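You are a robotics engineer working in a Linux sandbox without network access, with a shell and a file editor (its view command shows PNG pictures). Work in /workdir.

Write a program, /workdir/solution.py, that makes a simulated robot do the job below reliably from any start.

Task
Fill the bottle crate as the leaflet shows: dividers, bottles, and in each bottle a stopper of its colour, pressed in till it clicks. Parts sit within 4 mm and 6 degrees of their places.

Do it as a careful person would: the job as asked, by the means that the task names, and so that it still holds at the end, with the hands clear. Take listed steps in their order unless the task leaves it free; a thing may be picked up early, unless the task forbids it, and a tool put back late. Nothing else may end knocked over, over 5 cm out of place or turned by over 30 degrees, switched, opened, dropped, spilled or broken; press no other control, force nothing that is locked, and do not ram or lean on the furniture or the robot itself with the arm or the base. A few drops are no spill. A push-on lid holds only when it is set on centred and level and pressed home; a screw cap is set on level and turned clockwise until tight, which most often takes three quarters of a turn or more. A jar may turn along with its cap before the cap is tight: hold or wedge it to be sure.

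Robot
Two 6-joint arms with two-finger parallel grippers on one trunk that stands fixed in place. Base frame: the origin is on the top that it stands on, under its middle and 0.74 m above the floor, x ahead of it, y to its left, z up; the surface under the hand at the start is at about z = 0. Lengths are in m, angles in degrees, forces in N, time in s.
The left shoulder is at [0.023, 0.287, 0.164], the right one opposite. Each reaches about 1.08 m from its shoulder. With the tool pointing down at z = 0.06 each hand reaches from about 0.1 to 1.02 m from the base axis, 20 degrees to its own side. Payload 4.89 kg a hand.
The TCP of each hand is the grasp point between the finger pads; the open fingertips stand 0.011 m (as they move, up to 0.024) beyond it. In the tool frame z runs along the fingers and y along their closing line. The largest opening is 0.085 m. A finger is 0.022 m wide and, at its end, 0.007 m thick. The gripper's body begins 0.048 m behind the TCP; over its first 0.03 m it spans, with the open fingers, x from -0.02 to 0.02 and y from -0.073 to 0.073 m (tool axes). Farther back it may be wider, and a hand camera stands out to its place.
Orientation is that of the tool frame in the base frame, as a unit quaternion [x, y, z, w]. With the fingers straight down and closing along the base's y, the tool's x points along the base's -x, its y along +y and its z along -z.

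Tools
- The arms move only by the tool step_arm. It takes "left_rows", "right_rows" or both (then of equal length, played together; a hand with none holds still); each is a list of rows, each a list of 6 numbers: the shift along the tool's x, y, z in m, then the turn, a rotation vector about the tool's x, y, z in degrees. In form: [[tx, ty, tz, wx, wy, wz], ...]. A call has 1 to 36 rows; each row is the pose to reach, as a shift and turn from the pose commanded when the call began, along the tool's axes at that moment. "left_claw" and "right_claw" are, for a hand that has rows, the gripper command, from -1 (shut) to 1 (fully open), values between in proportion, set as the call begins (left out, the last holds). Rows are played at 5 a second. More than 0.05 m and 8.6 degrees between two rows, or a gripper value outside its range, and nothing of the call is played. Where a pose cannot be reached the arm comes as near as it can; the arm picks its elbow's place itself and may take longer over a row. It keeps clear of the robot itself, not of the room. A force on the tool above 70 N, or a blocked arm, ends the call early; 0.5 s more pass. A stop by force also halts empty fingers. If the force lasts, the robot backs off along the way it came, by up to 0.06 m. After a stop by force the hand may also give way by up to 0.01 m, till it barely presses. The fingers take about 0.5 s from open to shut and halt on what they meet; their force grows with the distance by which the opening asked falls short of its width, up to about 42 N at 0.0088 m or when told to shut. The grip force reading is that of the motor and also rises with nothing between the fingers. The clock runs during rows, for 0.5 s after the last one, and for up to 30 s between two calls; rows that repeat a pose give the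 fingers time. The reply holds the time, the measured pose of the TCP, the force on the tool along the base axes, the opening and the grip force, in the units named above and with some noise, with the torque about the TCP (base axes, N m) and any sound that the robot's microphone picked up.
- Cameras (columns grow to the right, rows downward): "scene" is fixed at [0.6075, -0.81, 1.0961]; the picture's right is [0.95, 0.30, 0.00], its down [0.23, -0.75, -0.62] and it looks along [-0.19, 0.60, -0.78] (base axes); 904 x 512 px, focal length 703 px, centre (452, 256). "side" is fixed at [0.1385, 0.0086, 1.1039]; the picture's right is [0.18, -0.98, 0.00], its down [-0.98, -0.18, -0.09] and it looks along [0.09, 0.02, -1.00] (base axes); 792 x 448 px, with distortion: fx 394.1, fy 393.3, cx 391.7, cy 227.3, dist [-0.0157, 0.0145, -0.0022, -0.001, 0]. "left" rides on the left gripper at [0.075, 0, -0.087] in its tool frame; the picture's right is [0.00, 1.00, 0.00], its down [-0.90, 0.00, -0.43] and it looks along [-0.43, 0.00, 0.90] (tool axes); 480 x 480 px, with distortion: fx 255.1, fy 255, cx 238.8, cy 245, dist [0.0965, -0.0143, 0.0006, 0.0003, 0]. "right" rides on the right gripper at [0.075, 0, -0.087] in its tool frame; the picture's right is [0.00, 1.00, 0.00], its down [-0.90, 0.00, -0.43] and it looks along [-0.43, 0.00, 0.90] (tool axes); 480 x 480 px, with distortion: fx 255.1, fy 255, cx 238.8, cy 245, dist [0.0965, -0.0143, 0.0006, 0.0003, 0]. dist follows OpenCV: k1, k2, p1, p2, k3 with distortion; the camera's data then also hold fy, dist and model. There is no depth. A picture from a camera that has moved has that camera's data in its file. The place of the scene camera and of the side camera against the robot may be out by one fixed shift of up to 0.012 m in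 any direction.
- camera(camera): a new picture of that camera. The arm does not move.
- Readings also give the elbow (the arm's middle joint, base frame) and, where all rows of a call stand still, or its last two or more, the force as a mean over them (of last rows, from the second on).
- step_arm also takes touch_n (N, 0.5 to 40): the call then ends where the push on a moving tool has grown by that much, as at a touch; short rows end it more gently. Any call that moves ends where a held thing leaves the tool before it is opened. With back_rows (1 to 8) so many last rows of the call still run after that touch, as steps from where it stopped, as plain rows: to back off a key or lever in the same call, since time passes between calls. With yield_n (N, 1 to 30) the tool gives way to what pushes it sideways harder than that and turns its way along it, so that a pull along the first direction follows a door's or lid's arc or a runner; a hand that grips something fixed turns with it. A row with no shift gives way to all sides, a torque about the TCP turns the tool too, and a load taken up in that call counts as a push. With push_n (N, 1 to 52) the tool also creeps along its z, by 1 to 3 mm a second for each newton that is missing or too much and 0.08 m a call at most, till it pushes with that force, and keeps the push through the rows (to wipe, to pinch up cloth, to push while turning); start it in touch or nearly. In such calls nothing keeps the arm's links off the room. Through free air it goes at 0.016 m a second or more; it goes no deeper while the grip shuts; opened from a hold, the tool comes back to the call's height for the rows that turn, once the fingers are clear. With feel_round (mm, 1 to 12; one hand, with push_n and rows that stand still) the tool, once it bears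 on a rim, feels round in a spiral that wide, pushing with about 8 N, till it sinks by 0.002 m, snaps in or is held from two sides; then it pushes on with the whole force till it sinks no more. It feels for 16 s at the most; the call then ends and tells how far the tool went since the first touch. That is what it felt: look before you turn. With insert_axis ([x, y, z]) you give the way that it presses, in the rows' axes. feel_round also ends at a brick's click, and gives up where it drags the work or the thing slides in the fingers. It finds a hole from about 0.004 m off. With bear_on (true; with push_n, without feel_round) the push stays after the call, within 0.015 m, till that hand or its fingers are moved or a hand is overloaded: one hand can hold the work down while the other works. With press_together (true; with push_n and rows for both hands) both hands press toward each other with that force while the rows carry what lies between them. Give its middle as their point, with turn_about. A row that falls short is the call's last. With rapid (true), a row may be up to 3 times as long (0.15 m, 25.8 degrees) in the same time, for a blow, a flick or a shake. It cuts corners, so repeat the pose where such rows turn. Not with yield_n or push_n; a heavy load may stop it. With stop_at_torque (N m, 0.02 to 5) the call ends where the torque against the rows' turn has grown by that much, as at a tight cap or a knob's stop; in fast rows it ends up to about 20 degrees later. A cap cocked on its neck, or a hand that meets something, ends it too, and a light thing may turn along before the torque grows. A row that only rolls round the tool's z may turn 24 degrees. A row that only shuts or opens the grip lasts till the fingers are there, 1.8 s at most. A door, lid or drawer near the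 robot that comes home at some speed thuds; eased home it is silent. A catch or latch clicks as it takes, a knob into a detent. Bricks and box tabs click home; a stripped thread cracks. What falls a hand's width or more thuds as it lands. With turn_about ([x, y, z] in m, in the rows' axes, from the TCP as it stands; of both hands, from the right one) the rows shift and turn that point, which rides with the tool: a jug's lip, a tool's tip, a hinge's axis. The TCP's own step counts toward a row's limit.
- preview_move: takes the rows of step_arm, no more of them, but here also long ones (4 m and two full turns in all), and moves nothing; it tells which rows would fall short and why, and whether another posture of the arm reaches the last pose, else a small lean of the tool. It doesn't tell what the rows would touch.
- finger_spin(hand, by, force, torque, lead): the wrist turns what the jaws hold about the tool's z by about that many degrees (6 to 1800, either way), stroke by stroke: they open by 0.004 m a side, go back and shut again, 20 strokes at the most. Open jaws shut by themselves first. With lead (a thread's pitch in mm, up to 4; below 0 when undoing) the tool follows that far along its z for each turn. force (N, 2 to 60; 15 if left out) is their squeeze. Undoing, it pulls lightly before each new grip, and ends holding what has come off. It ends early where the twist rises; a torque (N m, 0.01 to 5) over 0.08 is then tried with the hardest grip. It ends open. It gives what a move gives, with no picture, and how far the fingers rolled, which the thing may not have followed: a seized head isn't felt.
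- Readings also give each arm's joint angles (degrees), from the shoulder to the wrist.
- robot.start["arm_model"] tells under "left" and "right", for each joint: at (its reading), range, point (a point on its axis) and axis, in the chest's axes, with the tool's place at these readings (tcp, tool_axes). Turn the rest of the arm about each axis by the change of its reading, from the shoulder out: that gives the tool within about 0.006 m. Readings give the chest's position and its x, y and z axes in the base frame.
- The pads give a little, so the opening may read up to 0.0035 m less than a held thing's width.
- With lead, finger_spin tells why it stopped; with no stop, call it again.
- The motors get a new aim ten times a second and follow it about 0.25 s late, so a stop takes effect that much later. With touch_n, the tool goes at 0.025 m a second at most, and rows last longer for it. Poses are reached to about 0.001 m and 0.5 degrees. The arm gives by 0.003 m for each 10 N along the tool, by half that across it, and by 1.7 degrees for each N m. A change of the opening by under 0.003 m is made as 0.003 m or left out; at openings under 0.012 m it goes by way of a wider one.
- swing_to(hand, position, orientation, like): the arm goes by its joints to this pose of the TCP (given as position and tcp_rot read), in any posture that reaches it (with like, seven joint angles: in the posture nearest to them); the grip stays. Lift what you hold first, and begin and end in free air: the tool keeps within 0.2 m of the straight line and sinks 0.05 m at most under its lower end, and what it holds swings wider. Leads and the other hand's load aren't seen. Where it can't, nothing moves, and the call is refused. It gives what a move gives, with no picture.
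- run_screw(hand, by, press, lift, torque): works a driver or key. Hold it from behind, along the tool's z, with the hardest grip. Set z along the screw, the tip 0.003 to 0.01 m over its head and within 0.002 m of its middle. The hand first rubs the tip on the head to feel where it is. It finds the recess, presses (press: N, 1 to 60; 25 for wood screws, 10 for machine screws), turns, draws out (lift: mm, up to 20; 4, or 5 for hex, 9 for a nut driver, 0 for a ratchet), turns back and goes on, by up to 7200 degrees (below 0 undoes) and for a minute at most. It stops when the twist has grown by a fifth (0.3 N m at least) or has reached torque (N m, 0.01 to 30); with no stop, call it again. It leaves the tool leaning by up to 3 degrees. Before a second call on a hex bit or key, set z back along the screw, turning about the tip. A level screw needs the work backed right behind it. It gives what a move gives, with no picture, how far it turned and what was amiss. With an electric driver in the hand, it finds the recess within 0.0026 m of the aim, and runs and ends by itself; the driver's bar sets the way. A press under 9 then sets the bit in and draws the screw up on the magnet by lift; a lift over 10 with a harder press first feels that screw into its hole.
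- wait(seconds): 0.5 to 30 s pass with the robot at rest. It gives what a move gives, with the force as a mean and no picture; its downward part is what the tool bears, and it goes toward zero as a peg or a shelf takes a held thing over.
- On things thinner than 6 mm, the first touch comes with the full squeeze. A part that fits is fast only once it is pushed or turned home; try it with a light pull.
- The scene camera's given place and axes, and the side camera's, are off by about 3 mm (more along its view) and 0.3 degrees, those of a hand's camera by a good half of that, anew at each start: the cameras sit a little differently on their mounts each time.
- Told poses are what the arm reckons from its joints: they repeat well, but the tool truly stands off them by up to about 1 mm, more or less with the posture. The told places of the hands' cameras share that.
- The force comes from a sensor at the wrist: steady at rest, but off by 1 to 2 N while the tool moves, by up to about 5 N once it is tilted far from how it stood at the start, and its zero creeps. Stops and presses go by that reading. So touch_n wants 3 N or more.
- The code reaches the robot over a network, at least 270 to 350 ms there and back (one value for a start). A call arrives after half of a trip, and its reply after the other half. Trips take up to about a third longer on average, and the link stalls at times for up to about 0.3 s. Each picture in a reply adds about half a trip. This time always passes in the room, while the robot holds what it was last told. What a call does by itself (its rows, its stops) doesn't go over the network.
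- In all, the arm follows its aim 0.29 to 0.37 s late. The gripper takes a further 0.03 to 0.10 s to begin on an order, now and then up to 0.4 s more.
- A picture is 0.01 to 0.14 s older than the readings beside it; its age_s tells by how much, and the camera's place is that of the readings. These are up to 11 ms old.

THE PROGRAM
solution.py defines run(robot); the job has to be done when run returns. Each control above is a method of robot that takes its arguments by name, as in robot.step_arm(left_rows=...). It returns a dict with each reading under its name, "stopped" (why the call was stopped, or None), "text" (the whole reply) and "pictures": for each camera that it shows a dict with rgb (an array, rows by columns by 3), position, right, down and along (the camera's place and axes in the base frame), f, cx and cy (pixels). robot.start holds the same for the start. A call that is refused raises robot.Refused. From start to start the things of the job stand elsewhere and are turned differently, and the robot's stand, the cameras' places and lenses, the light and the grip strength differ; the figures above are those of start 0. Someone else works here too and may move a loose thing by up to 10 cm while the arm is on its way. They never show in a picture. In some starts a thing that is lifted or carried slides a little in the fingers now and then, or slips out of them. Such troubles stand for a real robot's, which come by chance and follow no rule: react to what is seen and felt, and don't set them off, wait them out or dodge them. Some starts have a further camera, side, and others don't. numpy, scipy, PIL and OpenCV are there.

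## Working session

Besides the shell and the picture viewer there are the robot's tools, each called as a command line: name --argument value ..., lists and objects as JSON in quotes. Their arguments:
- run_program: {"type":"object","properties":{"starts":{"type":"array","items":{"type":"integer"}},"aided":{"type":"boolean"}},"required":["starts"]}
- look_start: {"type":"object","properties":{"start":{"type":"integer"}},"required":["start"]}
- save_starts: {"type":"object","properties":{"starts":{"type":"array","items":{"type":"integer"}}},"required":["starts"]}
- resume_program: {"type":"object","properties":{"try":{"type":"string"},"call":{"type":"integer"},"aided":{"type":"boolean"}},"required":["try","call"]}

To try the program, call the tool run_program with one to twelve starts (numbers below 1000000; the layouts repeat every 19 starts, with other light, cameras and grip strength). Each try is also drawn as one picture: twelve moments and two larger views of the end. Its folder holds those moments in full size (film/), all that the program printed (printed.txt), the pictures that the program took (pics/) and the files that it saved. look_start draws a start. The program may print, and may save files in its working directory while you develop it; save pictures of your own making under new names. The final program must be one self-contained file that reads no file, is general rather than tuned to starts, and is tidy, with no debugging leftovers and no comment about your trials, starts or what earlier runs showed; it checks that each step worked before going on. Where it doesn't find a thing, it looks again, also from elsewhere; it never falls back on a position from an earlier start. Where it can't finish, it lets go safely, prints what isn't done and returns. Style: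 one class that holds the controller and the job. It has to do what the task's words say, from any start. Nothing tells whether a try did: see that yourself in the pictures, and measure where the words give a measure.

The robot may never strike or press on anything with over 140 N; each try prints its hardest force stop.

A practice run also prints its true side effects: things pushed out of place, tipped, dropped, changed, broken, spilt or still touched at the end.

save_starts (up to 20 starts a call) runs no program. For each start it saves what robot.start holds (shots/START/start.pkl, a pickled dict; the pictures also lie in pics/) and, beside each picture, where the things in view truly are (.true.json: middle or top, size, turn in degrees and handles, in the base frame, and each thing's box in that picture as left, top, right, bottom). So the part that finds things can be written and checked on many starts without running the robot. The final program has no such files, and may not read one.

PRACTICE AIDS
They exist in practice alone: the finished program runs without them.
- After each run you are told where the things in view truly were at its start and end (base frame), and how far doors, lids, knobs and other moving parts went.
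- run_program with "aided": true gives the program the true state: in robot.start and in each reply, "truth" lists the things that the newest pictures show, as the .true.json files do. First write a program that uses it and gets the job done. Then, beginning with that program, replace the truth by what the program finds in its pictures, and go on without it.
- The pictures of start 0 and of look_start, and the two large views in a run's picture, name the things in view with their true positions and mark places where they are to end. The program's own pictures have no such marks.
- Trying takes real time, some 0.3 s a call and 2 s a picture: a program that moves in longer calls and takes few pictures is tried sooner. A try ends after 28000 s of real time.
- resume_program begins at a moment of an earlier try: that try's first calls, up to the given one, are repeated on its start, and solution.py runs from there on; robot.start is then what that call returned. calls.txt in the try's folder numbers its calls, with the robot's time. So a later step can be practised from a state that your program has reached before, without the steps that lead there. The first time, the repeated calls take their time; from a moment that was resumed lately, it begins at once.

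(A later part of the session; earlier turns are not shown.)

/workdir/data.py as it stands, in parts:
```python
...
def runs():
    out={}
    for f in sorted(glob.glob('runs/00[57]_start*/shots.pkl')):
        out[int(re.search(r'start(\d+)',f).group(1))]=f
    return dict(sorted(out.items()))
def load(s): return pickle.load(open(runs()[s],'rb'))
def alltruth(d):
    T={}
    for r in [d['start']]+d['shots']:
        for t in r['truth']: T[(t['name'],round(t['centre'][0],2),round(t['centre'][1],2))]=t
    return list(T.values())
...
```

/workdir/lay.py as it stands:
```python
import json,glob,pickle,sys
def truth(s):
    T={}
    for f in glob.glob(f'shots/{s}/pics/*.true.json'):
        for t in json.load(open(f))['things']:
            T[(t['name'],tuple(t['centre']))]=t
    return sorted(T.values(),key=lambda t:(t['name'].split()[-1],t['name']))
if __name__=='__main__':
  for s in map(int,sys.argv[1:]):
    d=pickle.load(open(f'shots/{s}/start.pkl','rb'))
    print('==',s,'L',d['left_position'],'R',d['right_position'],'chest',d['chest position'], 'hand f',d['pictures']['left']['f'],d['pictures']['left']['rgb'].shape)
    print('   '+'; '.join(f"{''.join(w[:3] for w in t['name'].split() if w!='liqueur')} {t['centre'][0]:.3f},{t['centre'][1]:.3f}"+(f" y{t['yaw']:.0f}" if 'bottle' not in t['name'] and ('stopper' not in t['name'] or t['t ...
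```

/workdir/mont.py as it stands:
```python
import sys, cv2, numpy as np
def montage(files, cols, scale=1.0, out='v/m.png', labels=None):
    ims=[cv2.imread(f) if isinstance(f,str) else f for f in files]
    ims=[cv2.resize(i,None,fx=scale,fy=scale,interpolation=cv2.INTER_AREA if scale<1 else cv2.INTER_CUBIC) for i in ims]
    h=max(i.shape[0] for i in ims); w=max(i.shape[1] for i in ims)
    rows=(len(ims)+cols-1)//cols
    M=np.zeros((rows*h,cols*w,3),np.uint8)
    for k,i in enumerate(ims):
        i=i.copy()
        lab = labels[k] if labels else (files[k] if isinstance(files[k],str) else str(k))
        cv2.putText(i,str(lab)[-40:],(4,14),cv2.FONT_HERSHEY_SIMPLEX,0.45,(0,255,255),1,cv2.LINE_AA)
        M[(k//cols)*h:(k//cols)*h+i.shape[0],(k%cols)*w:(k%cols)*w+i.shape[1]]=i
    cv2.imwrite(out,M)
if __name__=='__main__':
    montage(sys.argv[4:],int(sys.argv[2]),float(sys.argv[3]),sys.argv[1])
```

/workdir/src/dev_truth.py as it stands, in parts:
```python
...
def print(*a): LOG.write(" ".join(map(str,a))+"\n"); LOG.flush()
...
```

View /workdir/v/m.png

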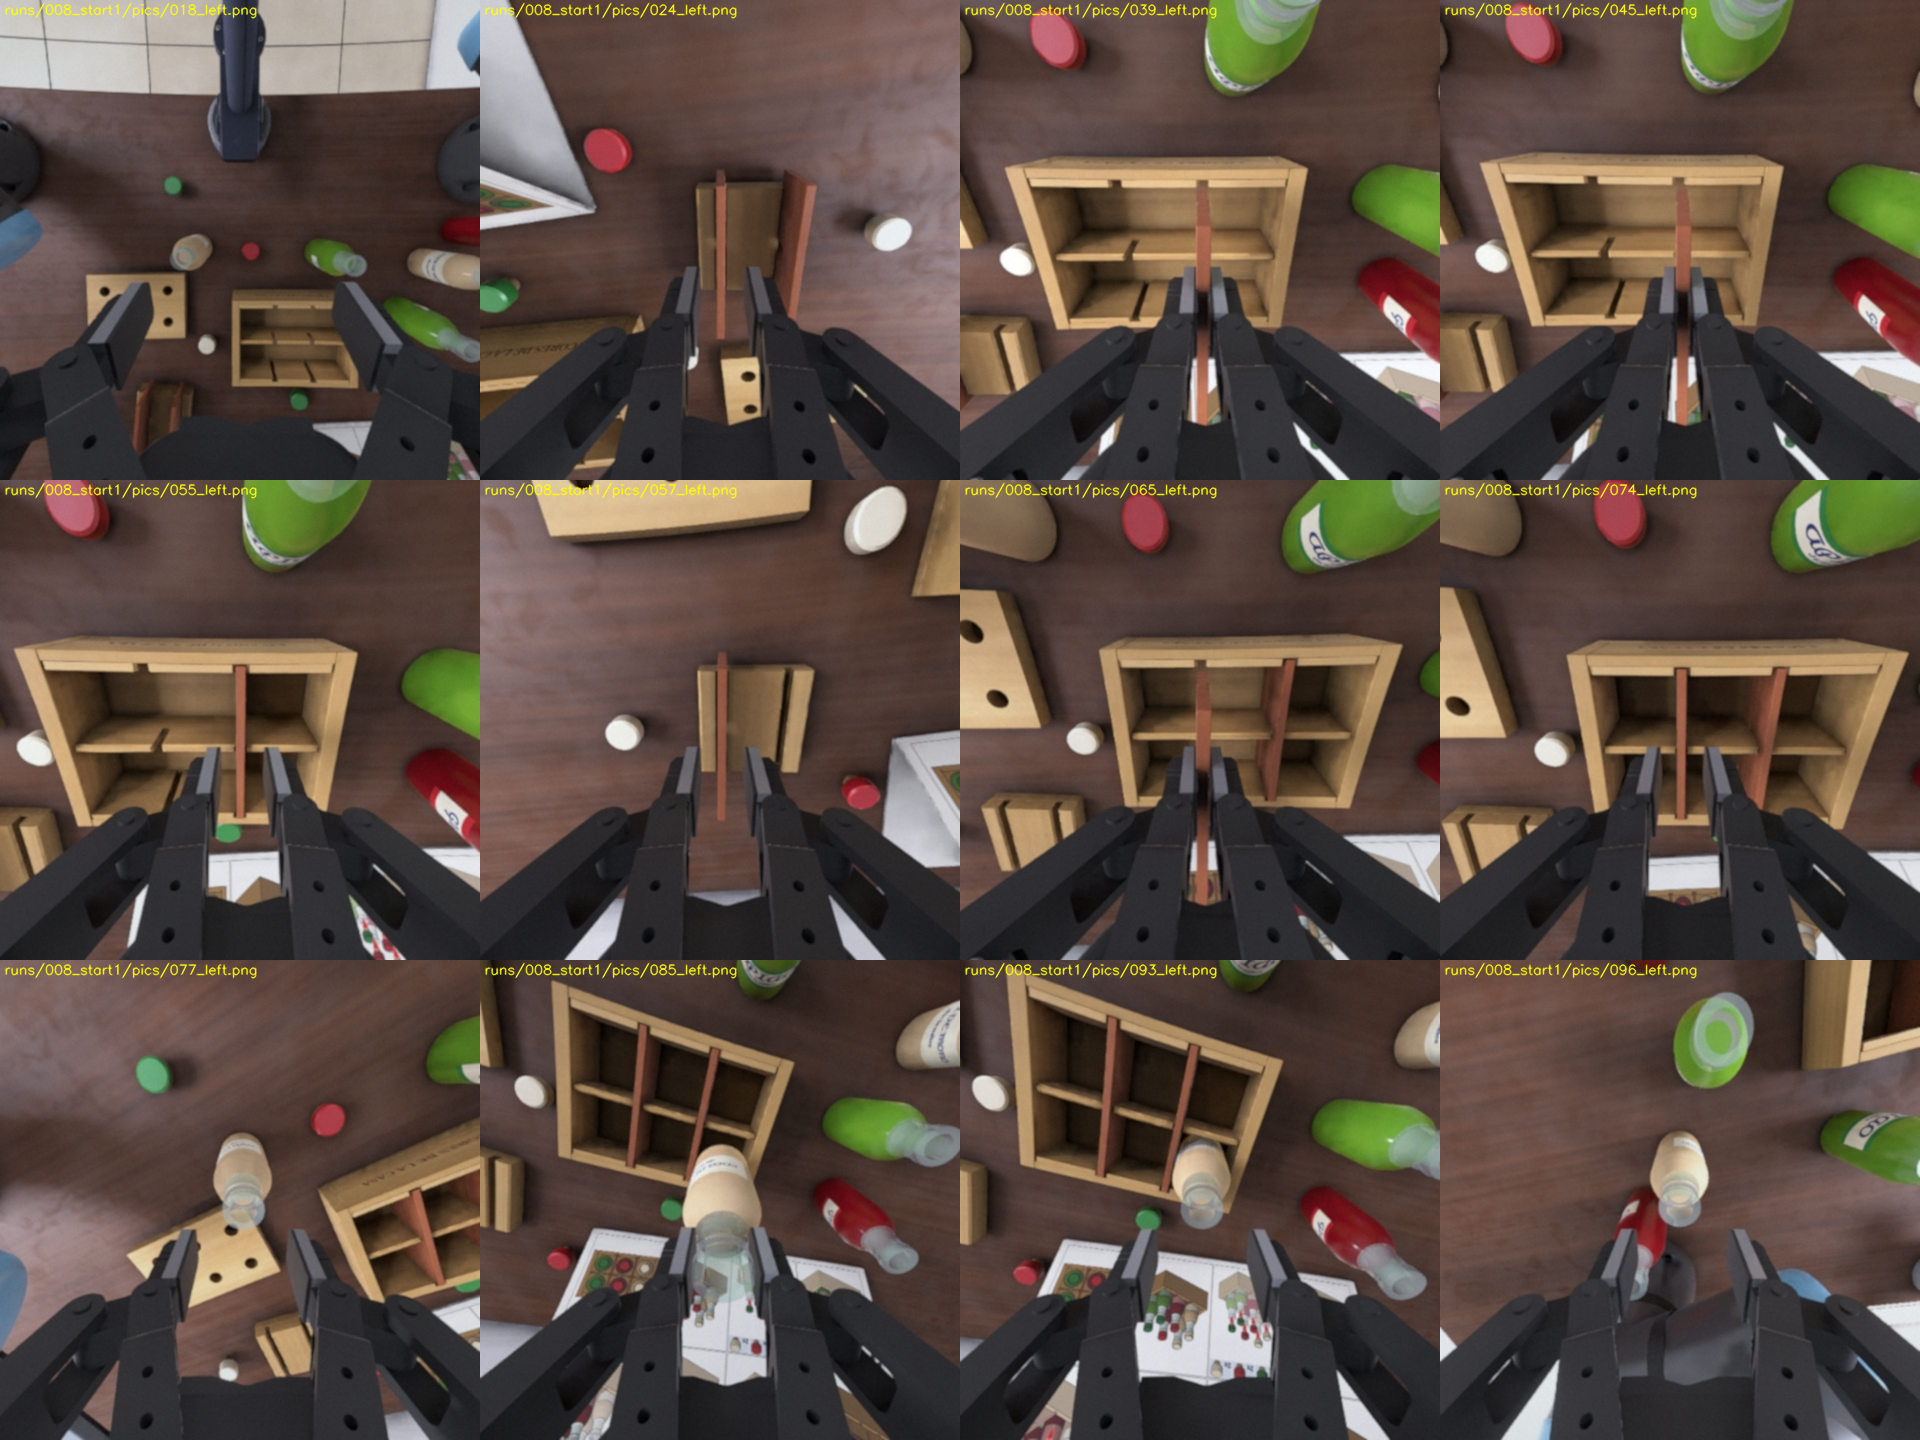

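```bash
cd /workdir && ls runs/008_start1/pics/*.png | tail -36 | xargs -n1 basename | tr '\n' ' '; python3 mont.py v/m.png 4 1 $(ls runs/008_start1/pics/*.png | sed -n '36,47p')
```

```text
167_right.png 174_right.png 181_right.png 184_right.png 192_right.png 199_right.png 207_right.png 216_right.png 223_right.png 226_right.png 232_right.png 237_right.png 240_right.png 246_right.png 251_right.png 254_right.png 260_right.png 265_right.png 268_right.png 274_right.png 279_right.png 281_right.png 288_right.png 293_right.png 295_right.png 301_right.png 307_right.png 309_right.png 315_right.png 320_right.png 322_right.png 329_right.png 334_right.png 336_right.png 342_right.png 348_right.png 
```

View /workdir/v/m.png

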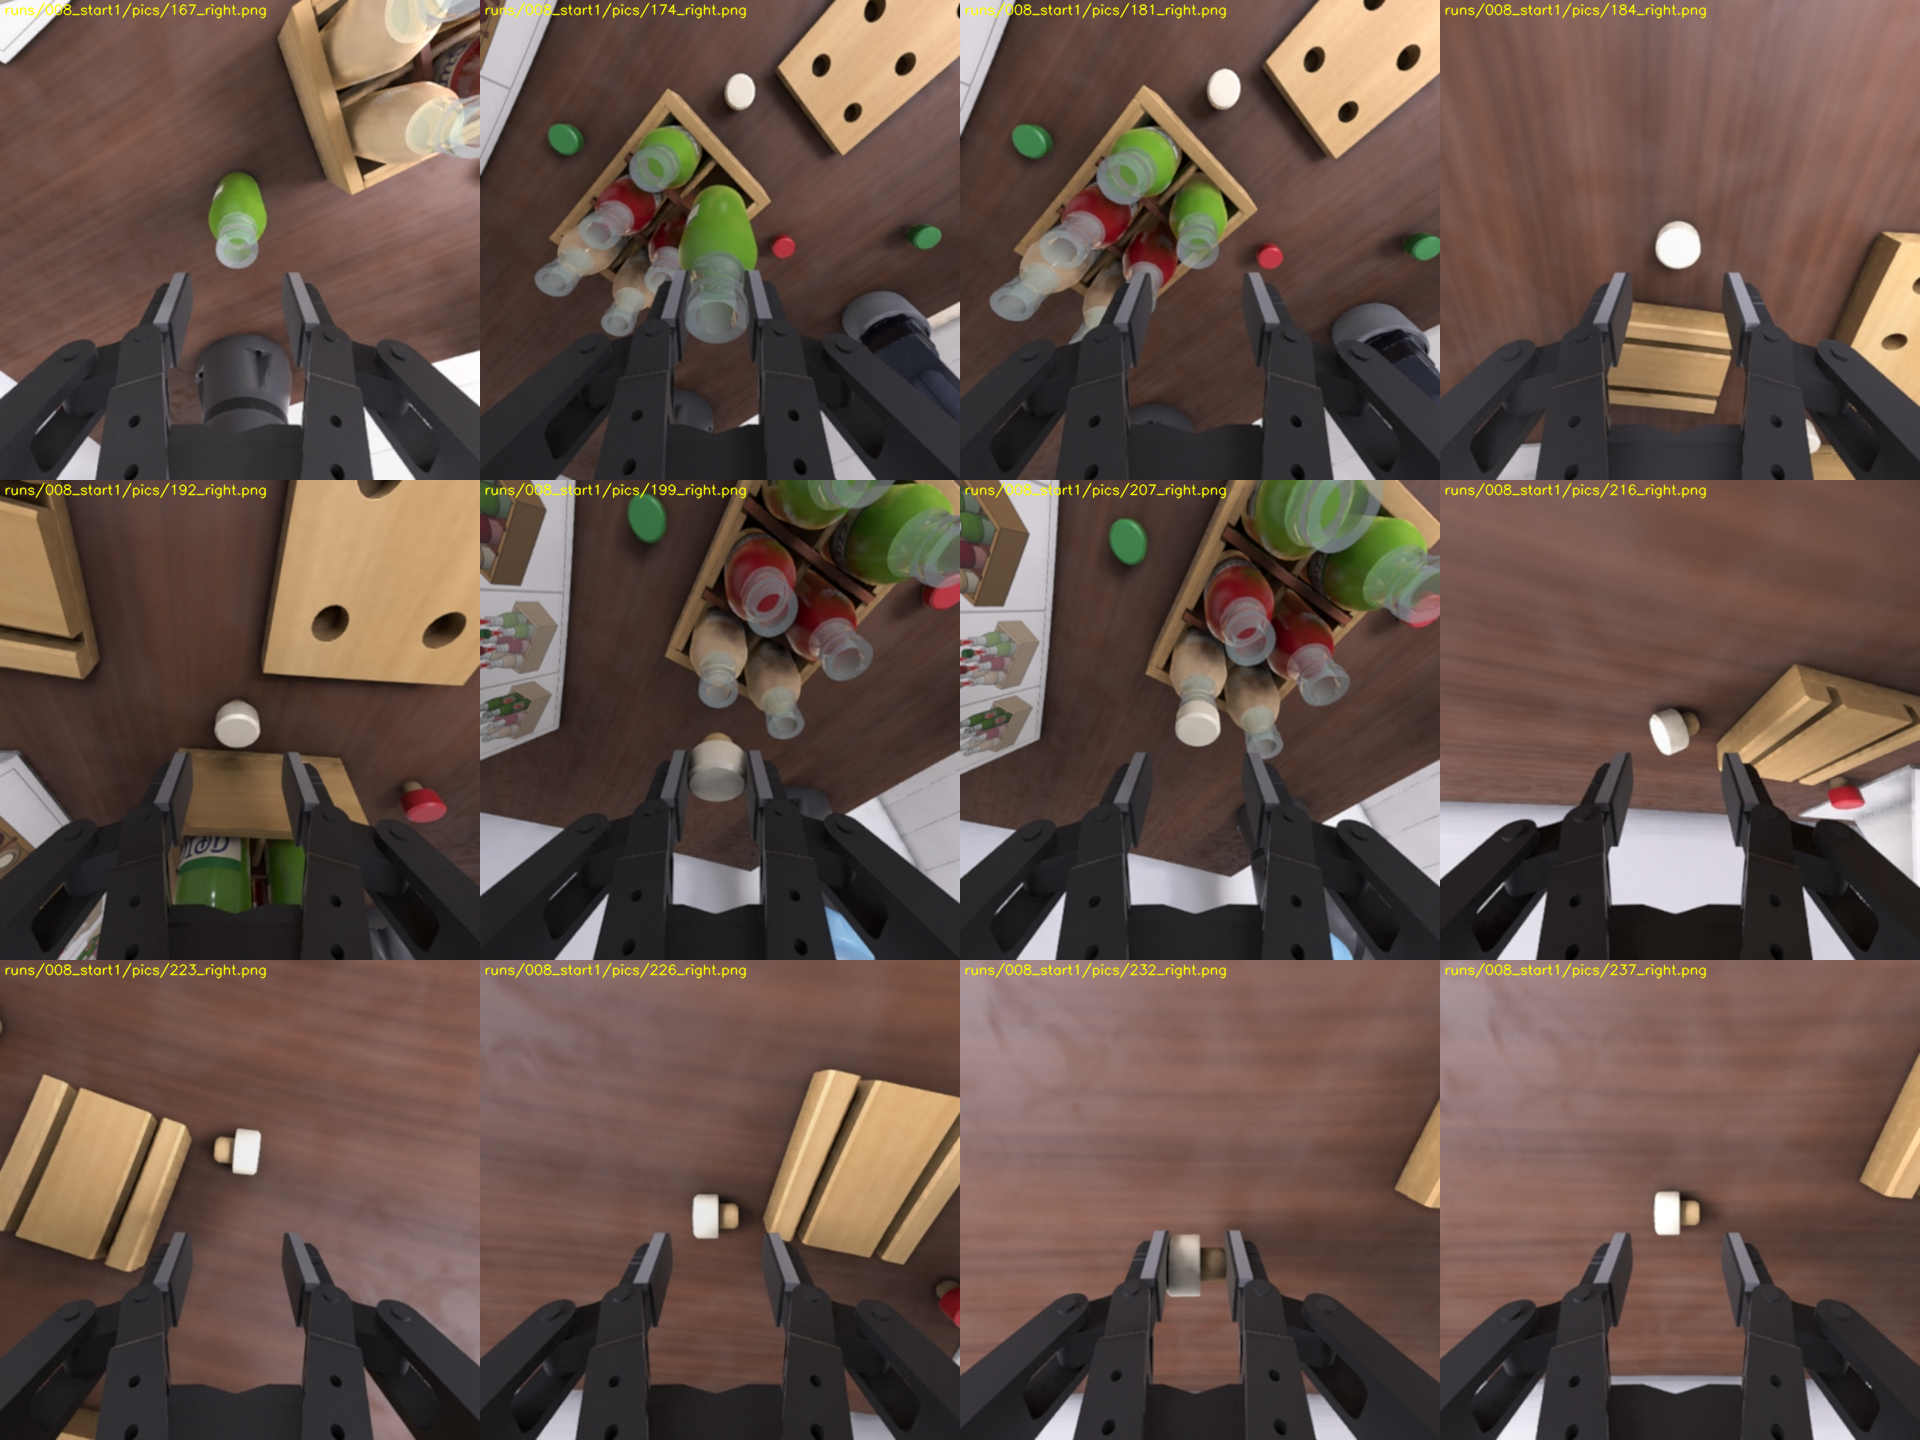

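```bash
cd /workdir && python3 - <<'E'
import cv2,numpy as np
from mont import montage
def crop(f,x,y,w,s): return cv2.resize(cv2.imread(f)[y:y+w,x:x+w],None,fx=s,fy=s,interpolation=cv2.INTER_CUBIC)
P='runs/008_start1/pics/'
ims=[crop(P+'039_left.png',200,140,160,4),crop(P+'055_left.png',200,150,160,4),crop(P+'024_left.png',190,150,160,4),
crop(P+'199_right.png',170,150,160,4),crop(P+'174_right.png',160,180,160,4),crop(P+'077_left.png',160,140,160,4)]
montage(ims,3,1,'v/m.png')
E
```

```text
(no output)
```

View /workdir/v/m.png

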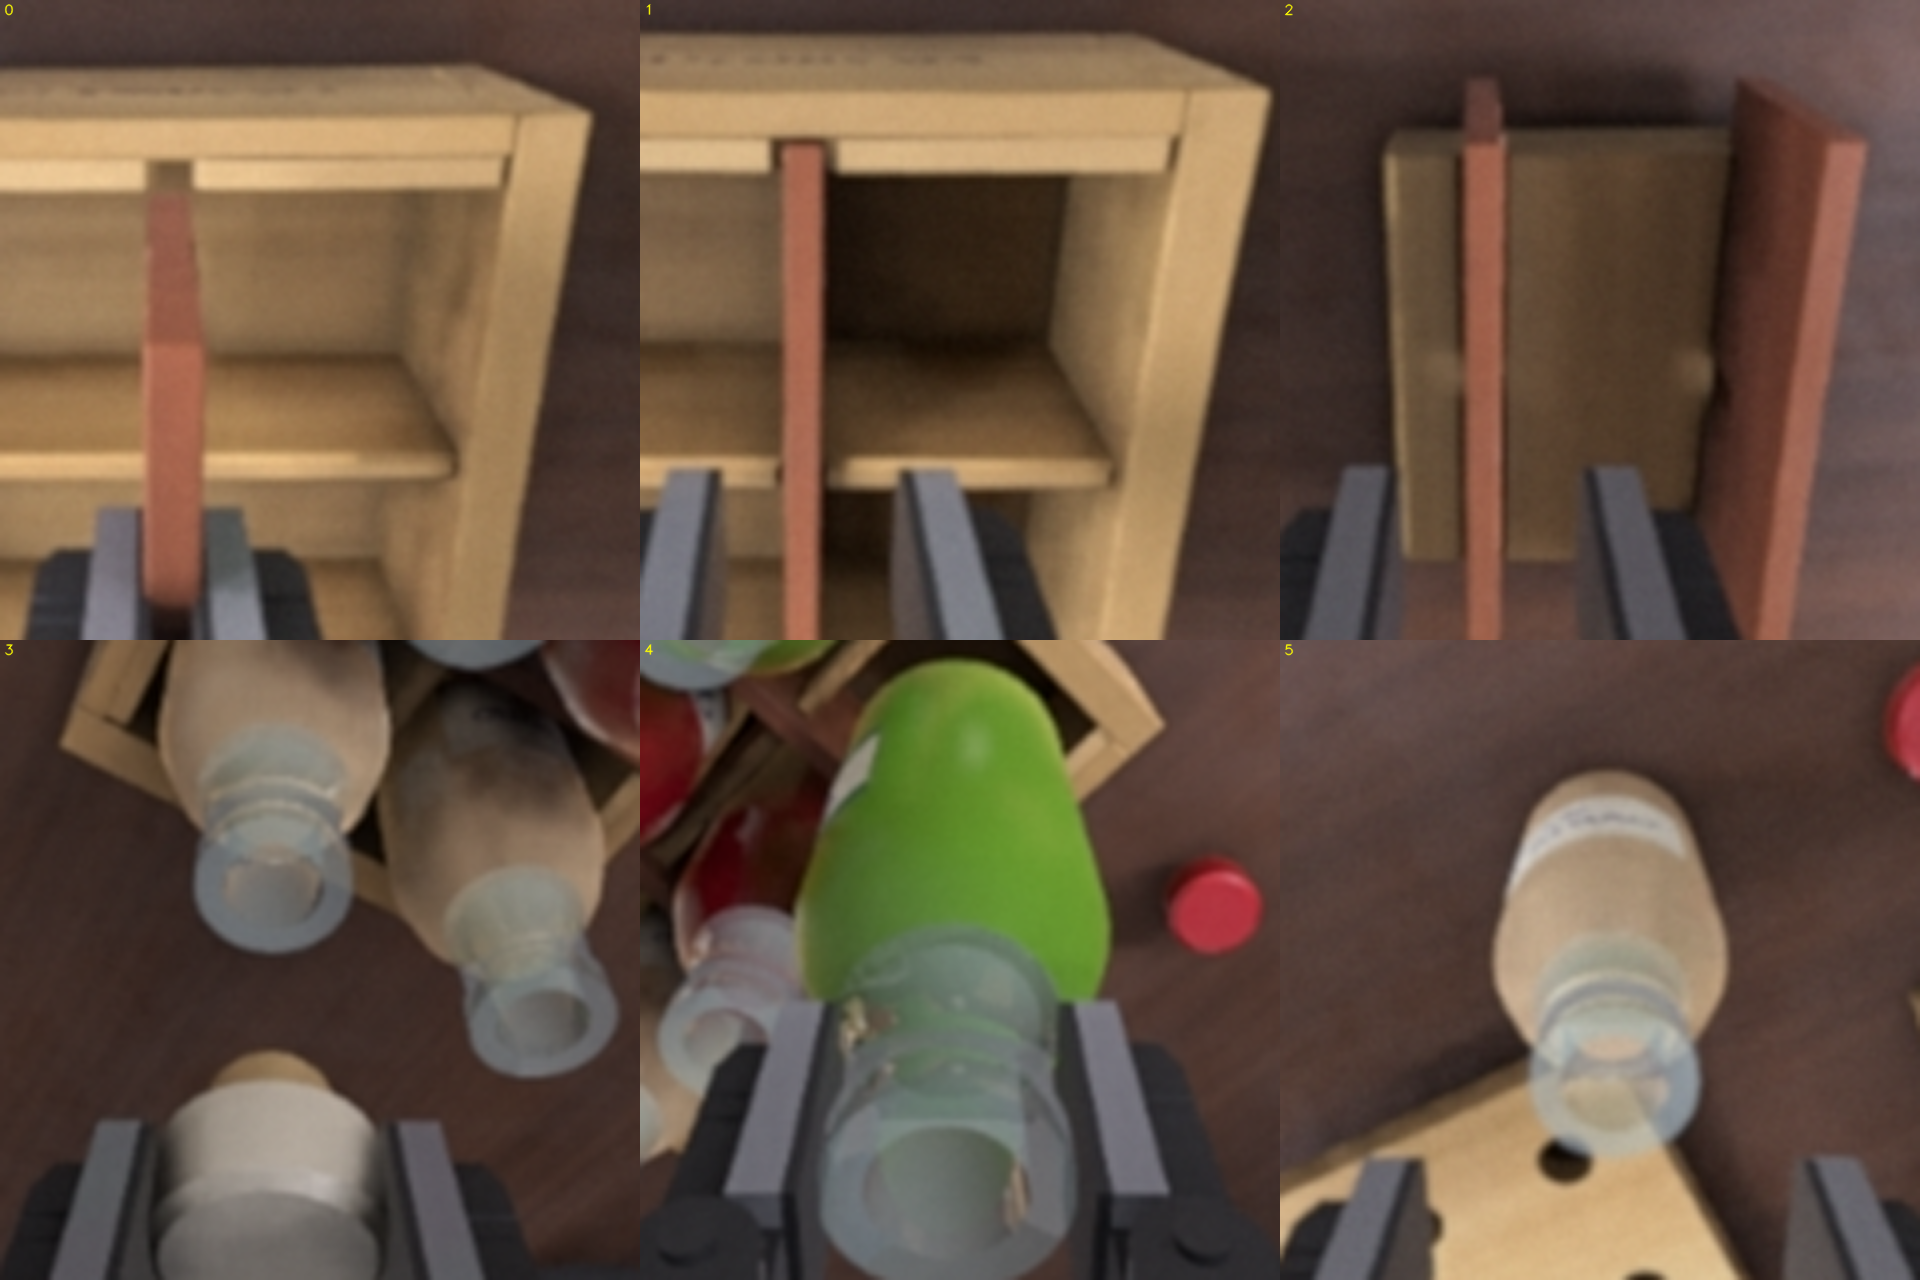

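run_program --starts '[4,5,7,9]' --aided true

```text
start 4: the program ran to its end; ended at 580 s after 315 calls; force stops 0; side effects: none; picture: runs/010_start4/film.png
truly, at the start (base frame, m): slotted divider middle [0.528, -0.208, 0.044], turned -31.0 degrees; slotted divider middle [0.499, -0.255, 0.044], turned -31.0 degrees; cream liqueur bottle middle [0.269, 0.092, 0.075], turned 120.0 degrees; cream liqueur bottle middle [0.259, 0.324, 0.075], turned -70.0 degrees; red liqueur bottle middle [0.192, 0.194, 0.075], turned -164.0 degrees; red liqueur bottle middle [0.438, 0.023, 0.075], turned 69.0 degrees; green liqueur bottle middle [0.167, 0.063, 0.075], turned -145.0 degrees; green liqueur bottle middle [0.389, 0.149, 0.075], turned -64.0 degrees; cream stopper middle [0.016, -0.124, 0.015], turned -173.0 degrees; cream stopper middle [0.476, -0.05, 0.015], turned -23.0 degrees; red stopper middle [0.123, -0.059, 0.015], turned 3.0 degrees; red stopper middle [0.405, -0.375, 0.015], turned 117.0 degrees; green stopper middle [0.374, -0.238, 0.015], turned -119.0 degrees; green stopper middle [0.149, -0.325, 0.015], turned -96.0 degrees; leaflet middle [0.619, 0.125, 0.133], turned -89.0 degrees; divider rack middle [0.514, -0.232, 0.013], turned -31.0 degrees
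truly, at the end (base frame, m): slotted divider middle [0.311, -0.091, 0.04], turned 0.0 degrees; slotted divider middle [0.311, -0.029, 0.04], turned 0.0 degrees; cream liqueur bottle middle [0.341, 0.001, 0.083], turned 104.0 degrees; cream liqueur bottle middle [0.28, 0.002, 0.083], turned -90.0 degrees; red liqueur bottle middle [0.278, -0.06, 0.083], turned 150.0 degrees; red liqueur bottle middle [0.341, -0.06, 0.083], turned 45.0 degrees; green liqueur bottle middle [0.34, -0.122, 0.083], turned -180.0 degrees; green liqueur bottle middle [0.279, -0.122, 0.083], turned -75.0 degrees; cream stopper middle [0.28, 0.002, 0.159], turned -115.0 degrees; cream stopper middle [0.341, 0.001, 0.159], turned -16.0 degrees; red stopper middle [0.278, -0.06, 0.159], turned -46.0 degrees; red stopper middle [0.341, -0.06, 0.159], turned -179.0 degrees; green stopper middle [0.34, -0.122, 0.159], turned -135.0 degrees; green stopper middle [0.279, -0.122, 0.159], turned -91.0 degrees; bottle crate middle [0.311, -0.06, 0.035], turned -90.0 degrees

start 5: the program ran to its end; ended at 40 s after 24 calls; force stops 0; side effects: none; picture: runs/010_start5/film.png
truly, at the start (base frame, m): slotted divider middle [0.486, -0.009, 0.044], turned -11.0 degrees; slotted divider middle [0.476, -0.064, 0.044], turned -11.0 degrees; cream liqueur bottle middle [0.364, 0.39, 0.075], turned 64.0 degrees; cream liqueur bottle middle [0.354, 0.579, 0.075], turned 93.0 degrees; red liqueur bottle middle [0.505, 0.426, 0.075], turned 169.0 degrees; red liqueur bottle middle [0.207, 0.612, 0.075], turned 30.0 degrees; green liqueur bottle middle [0.327, 0.483, 0.075], turned 71.0 degrees; green liqueur bottle middle [0.446, 0.547, 0.075], turned 138.0 degrees;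 cream stopper middle [0.196, -0.125, 0.015], turned -36.0 degrees; red stopper middle [0.483, -0.167, 0.015], turned -87.0 degrees; red stopper middle [0.236, 0.202, 0.015], turned -153.0 degrees; green stopper middle [0.484, 0.121, 0.015], turned 5.0 degrees; green stopper middle [0.35, 0.041, 0.015], turned 24.0 degrees; bottle crate middle [0.36, 0.19, 0.035], turned -90.0 degrees; divider rack middle [0.481, -0.036, 0.013], turned -11.0 degrees; stopper block middle [0.314, -0.085, 0.01], turned -90.0 degrees
truly, at the end (base frame, m): slotted divider middle [0.486, -0.009, 0.044], turned -11.0 degrees; slotted divider middle [0.476, -0.064, 0.044], turned -11.0 degrees; cream liqueur bottle middle [0.364, 0.39, 0.075], turned 64.0 degrees; cream liqueur bottle middle [0.354, 0.579, 0.075], turned 93.0 degrees; red liqueur bottle middle [0.505, 0.426, 0.075], turned 169.0 degrees; red liqueur bottle middle [0.207, 0.612, 0.075], turned 30.0 degrees; green liqueur bottle middle [0.327, 0.483, 0.075], turned 71.0 degrees; green liqueur bottle middle [0.446, 0.547, 0.075], turned 138.0 degrees; cream stopper middle [0.196, -0.125, 0.015], turned -36.0 degrees; cream stopper middle [0.144, 0.158, 0.015], turned 93.0 degrees; red stopper middle [0.483, -0.167, 0.015], turned -87.0 degrees; red stopper middle [0.236, 0.202, 0.015], turned -153.0 degrees; green stopper middle [0.484, 0.121, 0.015], turned 5.0 degrees; green stopper middle [0.35, 0.041, 0.015], turned 24.0 degrees; bottle crate middle [0.36, 0.19, 0.035], turned -90.0 degrees; boldo box middle [0.33, -0.84, 0.015], turned -82.0 degrees

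start 7: the program ran to its end; ended at 254 s after 147 calls; force stops 0; side effects: crate divider0 is still touched; picture: runs/010_start7/film.png
truly, at the start (base frame, m): slotted divider middle [0.487, -0.328, 0.044], turned -17.0 degrees; slotted divider middle [0.47, -0.382, 0.044], turned -17.0 degrees; cream liqueur bottle middle [0.378, 0.211, 0.075], turned -17.0 degrees; cream liqueur bottle middle [0.098, 0.083, 0.075], turned 113.0 degrees; red liqueur bottle middle [0.185, 0.053, 0.075], turned -30.0 degrees; red liqueur bottle middle [0.412, 0.052, 0.075], turned -105.0 degrees; green liqueur bottle middle [0.495, 0.024, 0.075], turned -174.0 degrees; green liqueur bottle middle [0.263, 0.26, 0.075], turned 98.0 degrees; cream stopper middle [0.459, -0.457, 0.015], turned -138.0 degrees; cream stopper middle [0.485, -0.201, 0.015], turned 116.0 degrees; red stopper middle [0.336, -0.25, 0.015], turned 125.0 degrees; red stopper middle [0.447, -0.257, 0.015], turned 34.0 degrees; green stopper middle [0.155, -0.138, 0.015], turned -14.0 degrees; green stopper middle [0.265, -0.256, 0.015], turned 58.0 degrees; leaflet middle [0.661, 0.035, 0.133], turned -94.0 degrees; divider rack middle [0.478, -0.355, 0.013], turned -17.0 degrees
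truly, at the end (base frame, m): slotted divider middle [0.442, -0.06, 0.345], turned 177.0 degrees; slotted divider middle [0.47, -0.382, 0.044], turned -17.0 degrees; cream liqueur bottle middle [0.378, 0.211, 0.075], turned -17.0 degrees; cream liqueur bottle middle [0.098, 0.083, 0.075], turned 113.0 degrees; red liqueur bottle middle [0.185, 0.053, 0.075], turned -30.0 degrees; red liqueur bottle middle [0.412, 0.052, 0.075], turned -105.0 degrees; green liqueur bottle middle [0.495, 0.024, 0.075], turned -174.0 degrees; green liqueur bottle middle [0.263, 0.26, 0.075], turned 98.0 degrees; cream stopper middle [0.459, -0.457, 0.015], turned -138.0 degrees; cream stopper middle [0.485, -0.201, 0.015], turned 116.0 degrees; red stopper middle [0.336, -0.25, 0.015], turned 125.0 degrees; red stopper middle [0.447, -0.257, 0.015], turned 34.0 degrees; green stopper middle [0.155, -0.138, 0.015], turned -14.0 degrees; green stopper middle [0.265, -0.256, 0.015], turned 58.0 degrees; bottle crate middle [0.357, -0.11, 0.035], turned -90.0 degrees; leaflet middle [0.661, 0.035, 0.133], turned -94.0 degrees

start 9: the program ran to its end; ended at 587 s after 309 calls; force stops 0; side effects: none; picture: runs/010_start9/film.png
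truly, at the start (base frame, m): slotted divider middle [0.563, -0.182, 0.044], turned 29.0 degrees; slotted divider middle [0.59, -0.231, 0.044], turned 29.0 degrees; cream liqueur bottle middle [0.162, -0.15, 0.075], turned -94.0 degrees; cream liqueur bottle middle [0.458, 0.362, 0.075], turned -156.0 degrees; red liqueur bottle middle [0.267, 0.269, 0.075], turned -49.0 degrees; red liqueur bottle middle [0.434, 0.248, 0.075], turned -76.0 degrees; green liqueur bottle middle [0.424, 0.17, 0.075], turned -179.0 degrees; green liqueur bottle middle [0.191, -0.043, 0.075], turned 130.0 degrees; cream stopper middle [0.404, -0.161, 0.015], turned 113.0 degrees; cream stopper middle [0.282, -0.16, 0.015], turned -46.0 degrees; red stopper middle [0.489, -0.329, 0.015], turned -101.0 degrees; red stopper middle [0.112, -0.309, 0.015], turned 157.0 degrees; green stopper middle [0.552, -0.106, 0.015], turned 106.0 degrees; green stopper middle [0.199, -0.218, 0.015], turned -14.0 degrees; divider rack middle [0.576, -0.207, 0.013], turned 29.0 degrees; leaflet middle [0.631, 0.19, 0.133], turned -86.0 degrees
truly, at the end (base frame, m): slotted divider middle [0.36, 0.021, 0.04], turned 0.0 degrees; slotted divider middle [0.36, -0.042, 0.04], turned 0.0 degrees; cream liqueur bottle middle [0.391, 0.052, 0.083], turned -90.0 degrees; cream liqueur bottle middle [0.328, 0.053, 0.083], turned 135.0 degrees; red liqueur bottle middle [0.328, -0.01, 0.083], turned -90.0 degrees; red liqueur bottle middle [0.39, -0.01, 0.083], turned -105.0 degrees; green liqueur bottle middle [0.327, -0.071, 0.083], turned 150.0 degrees; green liqueur bottle middle [0.391, -0.072, 0.083], turned 150.0 degrees; cream stopper middle [0.328, 0.053, 0.159], turned 90.0 degrees; cream stopper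 middle [0.391, 0.052, 0.159], turned -15.0 degrees; red stopper middle [0.39, -0.01, 0.159], turned -104.0 degrees; red stopper middle [0.328, -0.01, 0.159], turned -165.0 degrees; green stopper middle [0.391, -0.072, 0.159], turned 106.0 degrees; green stopper middle [0.327, -0.071, 0.159], turned 31.0 degrees; bottle crate middle [0.36, -0.01, 0.035], turned -90.0 degrees
```

```bash
cd /workdir && tail -30 runs/010_start5/log.txt | cut -c1-260; echo ======; sed -n '/^STEP/,$p' runs/010_start7/log.txt | head -60 | cut -c1-230; grep -h "Trying\|MOVED\|SLID\|PREVIEW" runs/010_start{4,9}/log.txt | cut -c1-200
```

```text
    #20 t33.7 l n15 {'left_claw': 1.0} [0.3301, 0.1495, 0.3695] e [-0.3, -0.5, 0.4, 0.1, 0.0, 0.1] F [1.9, 1.9, 1.7] w 0.085 
    #21 picture 6 left
    #23 t39.3 r n19 {'right_claw': 1.0} [0.3302, -0.6001, 0.3699] e [-0.2, -0.1, 0.0, 0.0, 0.0, -0.2] F [0.5, -0.4, 0.8] w 0.085 
    #24 picture 7 right
  new boldo box [0.33, -0.84, 0.015] 0
CRASH Traceback (most recent call last):
  File "solution.py", line 1294, in drive
    try: c.run(); print('END t',c.state['t'],'cpu %.0f'%time.process_time())
         ~~~~~^^
  File "solution.py", line 1244, in run
    self.survey()
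    ~~~~~~~~~~~^^
  File "solution.py", line 983, in survey
    self.explore(lambda: self.known("crate") and all(
    ~~~~~~~~~~~~^^^^^^^^^^^^^^^^^^^^^^^^^^^^^^^^^^^^^
        len(self.known(*part)) >= 2 for part in [("divider", None)] + parts), rest=0.025)
        ^^^^^^^^^^^^^^^^^^^^^^^^^^^^^^^^^^^^^^^^^^^^^^^^^^^^^^^^^^^^^^^^^^^^^^^^^^^^^^^^^
  File "solution.py", line 950, in explore
    wanted = self.unseen * (self.room_at(self.cells) > 0)
                            ~~~~~~~~~~~~^^^^^^^^^^^^
  File "solution.py", line 297, in room_at
    solids += self.solids_of(thing)
              ~~~~~~~~~~~~~~^^^^^^^
  File "solution.py", line 253, in solids_of
    return box({"crate": self.CRATE, "divider": self.DIVIDER,
               ~~~~~~~~~~~~~~~~~~~~~~~~~~~~~~~~~~~~~~~~~~~~~~
                "rack": self.RACK, "block": self.BLOCK}[thing.kind])
                ~~~~~~~~~~~~~~~~~~~~~~~~~~~~~~~~~~~~~~~^^^^^^^^^^^^
KeyError: 'box'

======
STEP divider None [-0.031, 0.0] cpu 2
  pick
    #26 t34.5 r n10 {'right_claw': -0.48} [0.5104, -0.3357, 0.1478] e [0.4, -0.5, 0.2, -0.0, -0.1, 0.1] F [0.0, -0.3, -0.4] w 0.0216 
    #27 picture 8 right
  measure divider [0.487, -0.328, 0.012] True
    #28 t36.4 r n2 {} [0.5109, -0.3358, 0.1268] e [-0.1, -0.5, 0.2, 0.1, -0.0, 0.1] F [-0.3, -0.1, 0.2] w 0.0216 
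    #29 t39.4 r n10 {'touch_n': 5} [0.511, -0.3359, 0.078] e [-0.3, -0.5, -0.0, 0.1, -0.0, 0.1] F [0.1, 0.2, -0.4] w 0.0216 
    #30 t41.4 r n3 {'right_claw': -1.0} [0.511, -0.3359, 0.078] e [-0.3, -0.5, -0.0, 0.1, -0.0, 0.1] F [0.0, 0.1, 0.3] w 0.006 
    #31 t43.2 r n4 {} [0.511, -0.3359, 0.1076] e [-0.3, -0.5, 0.4, 0.1, -0.0, 0.1] F [-0.2, -0.1, -1.4] w 0.006 
  insert
    #33 t47.7 r n16 {} [0.3853, -0.0793, 0.1657] e [-0.3, -0.3, 0.3, 0.3, 0.0, 0.2] F [0.3, -0.2, -0.8] w 0.006 
    #34 picture 9 right
  SLID slotted divider [0.36, -0.0793, 0.0999] -> [0.361, -0.079, 0.096] tilt 4 yaw 0.0
  measure crate [0.36, -0.11, 0.0] True
  load offset [0.9, 0.2, -3.9] tilt 4
    #35 t49.6 r n2 {} [0.3839, -0.0794, 0.1468] e [0.2, -0.2, 0.1, 0.3, 0.0, 0.1] F [0.7, -0.4, 0.0] w 0.006 
    #36 t53.4 r n14 {'touch_n': 4} [0.3839, -0.0794, 0.1343] e [0.2, -0.2, -0.4, 0.3, -0.1, 0.2] F [-1.4, 0.0, 2.3] w 0.006 
    #37 t54.7 r n13 {'touch_n': 4} [0.3836, -0.0791, 0.1337] e [0.5, 0.1, -50.8, 0.2, 0.0, 0.1] F [-0.8, 0.4, -0.2] w 0.006 stopped in row 2 (right hand): the force on the tool changed by as much as was asked; the commanded pose n
Trying again: the divider stopped 56 mm above its seat.
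    #38 t56.1 r n2 {} [0.3844, -0.0799, 0.1663] e [-0.8, -0.8, -0.3, 0.1, -0.0, 0.0] F [0.2, 0.2, -0.5] w 0.006 
  insert
    #40 t62.0 r n23 {} [0.3404, -0.0795, 0.1703] e [0.6, 0.7, -0.6, 0.1, -0.1, 0.1] F [0.4, 0.4, -1.1] w 0.006 
    #41 t63.6 r n3 {} [0.3365, -0.0795, 0.17] e [0.6, 0.7, -0.1, 0.1, -0.1, -0.0] F [-0.1, 0.3, -0.6] w 0.006 
    #42 picture 10 right
  SLID slotted divider [0.3613, -0.0801, 0.1003] -> [0.36, -0.079, 0.101] tilt 4 yaw -180.0
  measure crate [0.36, -0.11, 0.0] True
  load offset [-1.4, 1.1, 0.7] tilt 4
    #43 t65.7 r n3 {} [0.3383, -0.0803, 0.1465] e [0.9, 0.4, -0.3, 0.1, -0.1, 0.1] F [-0.3, -0.4, -0.5] w 0.006 
    #44 t69.3 r n13 {'touch_n': 4} [0.3381, -0.0798, 0.134] e [0.7, -0.1, -0.8, 0.2, 0.0, -0.1] F [0.4, -0.3, -0.8] w 0.006 
    #45 t71.2 r n13 {'touch_n': 4} [0.338, -0.0803, 0.1203] e [0.6, 0.4, -38.1, 0.1, 0.2, -0.1] F [0.3, 0.1, -3.0] w 0.006 stopped in row 5 (right hand): the force on the tool changed by as much as was asked; the commanded pose no
Trying again: the divider stopped 43 mm above its seat.
    #46 t72.8 r n3 {} [0.3383, -0.08, 0.1714] e [0.3, -0.3, -1.5, 0.1, -0.2, 0.1] F [0.2, 0.1, -0.5] w 0.006 
  insert
    #48 t74.9 r n4 {} [0.3382, -0.0801, 0.1711] e [0.8, 0.2, -1.9, 0.1, 0.0, -0.0] F [0.1, 0.4, -0.3] w 0.006 
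    #49 picture 11 right
  SLID slotted divider [0.3617, -0.0797, 0.1023] -> [0.362, -0.08, 0.102] tilt 4 yaw -180.0
  measure crate [0.36, -0.11, 0.0] True
  load offset [0.3, -0.3, -0.3] tilt 4
    #50 t77.0 r n3 {} [0.3378, -0.0801, 0.148] e [0.4, 0.2, -1.8, 0.1, 0.0, -0.0] F [0.5, 0.0, -0.2] w 0.006 
    #51 t80.6 r n13 {'touch_n': 4} [0.338, -0.08, 0.1347] e [0.6, 0.1, -1.5, 0.2, 0.0, -0.0] F [-0.4, -0.1, -0.1] w 0.006 
    #52 t82.5 r n13 {'touch_n': 4} [0.3378, -0.08, 0.1202] e [0.4, 0.1, -38.0, 0.1, 0.0, -0.1] F [0.5, -0.2, -4.2] w 0.006 stopped in row 6 (right hand): the force on the tool changed by as much as was asked; the commanded pose no
Trying again: the divider stopped 43 mm above its seat.
    #53 t84.1 r n3 {} [0.3381, -0.0798, 0.1711] e [0.3, -0.2, -1.9, 0.1, 0.0, 0.1] F [0.1, 0.5, -0.5] w 0.006 
  insert
    #55 t90.0 r n23 {} [0.3788, -0.0786, 0.1699] e [0.1, -0.5, -0.6, -0.1, 0.2, 0.0] F [-0.4, 0.1, -0.8] w 0.006 
    #56 t91.6 r n3 {} [0.3819, -0.0784, 0.1707] e [0.7, -0.3, -1.5, -0.1, 0.2, 0.1] F [-0.2, -0.1, -0.6] w 0.006 
    #57 picture 12 right
  SLID slotted divider [0.3589, -0.0786, 0.1015] -> [0.358, -0.078, 0.101] tilt 4 yaw 0.0
  measure crate [0.36, -0.11, 0.0] True
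  load offset [-1.1, 0.7, -0.5] tilt 4
    #58 t93.7 r n3 {} [0.3824, -0.0781, 0.1469] e [0.2, 0.0, -0.7, -0.1, 0.2, 0.1] F [0.2, -0.2, -0.6] w 0.006 
    #59 t97.5 r n14 {'touch_n': 4} [0.3827, -0.0785, 0.1341] e [-0.1, -0.4, -0.9, -0.1, 0.3, 0.0] F [0.5, -0.1, -0.1] w 0.006 
    #60 t99.5 r n13 {'touch_n': 4} [0.3827, -0.0785, 0.1193] e [-0.1, -0.4, -37.1, -0.1, 0.3, 0.1] F [0.7, -0.2, -3.7] w 0.006 stopped in row 6 (right hand): the force on the tool changed by as much as was asked; the commanded pos
Trying again: the divider stopped 42 mm above its seat.
    #61 t101.1 r n3 {} [0.3819, -0.0782, 0.1707] e [0.8, 0.3, -1.5, -0.0, -0.1, -0.0] F [0.1, -0.5, -1.1] w 0.006 
  insert
    #63 t103.2 r n4 {} [0.382, -0.0782, 0.1707] e [0.6, -0.1, -1.5, 0.1, -0.2, 0.1] F [0.1, -0.4, -1.3] w 0.006 
    #64 picture 13 right
  SLID slotted divider [0.3597, -0.079, 0.1015] -> [0.358, -0.078, 0.101] tilt 4 yaw 0.0
  measure crate [0.36, -0.11, 0.0] True
```

```bash
cd /workdir
python3 mont.py v/m.png 3 1 $(ls runs/010_start5/pics/*.png | tail -1) shots/5/pics/000_side.png shots/5/pics/000_scene.png 2>/dev/null || python3 mont.py v/m.png 2 1 $(ls runs/010_start5/pics/*.png | tail -1) shots/5/pics/000_scene.png; python3 - <<'E'
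import lay,data,pickle,glob
names={}
for s in range(19):
    for t in lay.truth(s):
        if t['name'].split()[-1] not in('bottle','stopper','divider','crate','rack','block','leaflet'): print(s,t['name'],t['centre'],t['size'])
for s in data.runs():
    for t in data.alltruth(data.load(s)):
        if t['name'].split()[-1] not in('bottle','stopper','divider','crate','rack','block','leaflet'): print(s,t['name'],t['centre'],t['size'])
E
```

```text
(no output)
```

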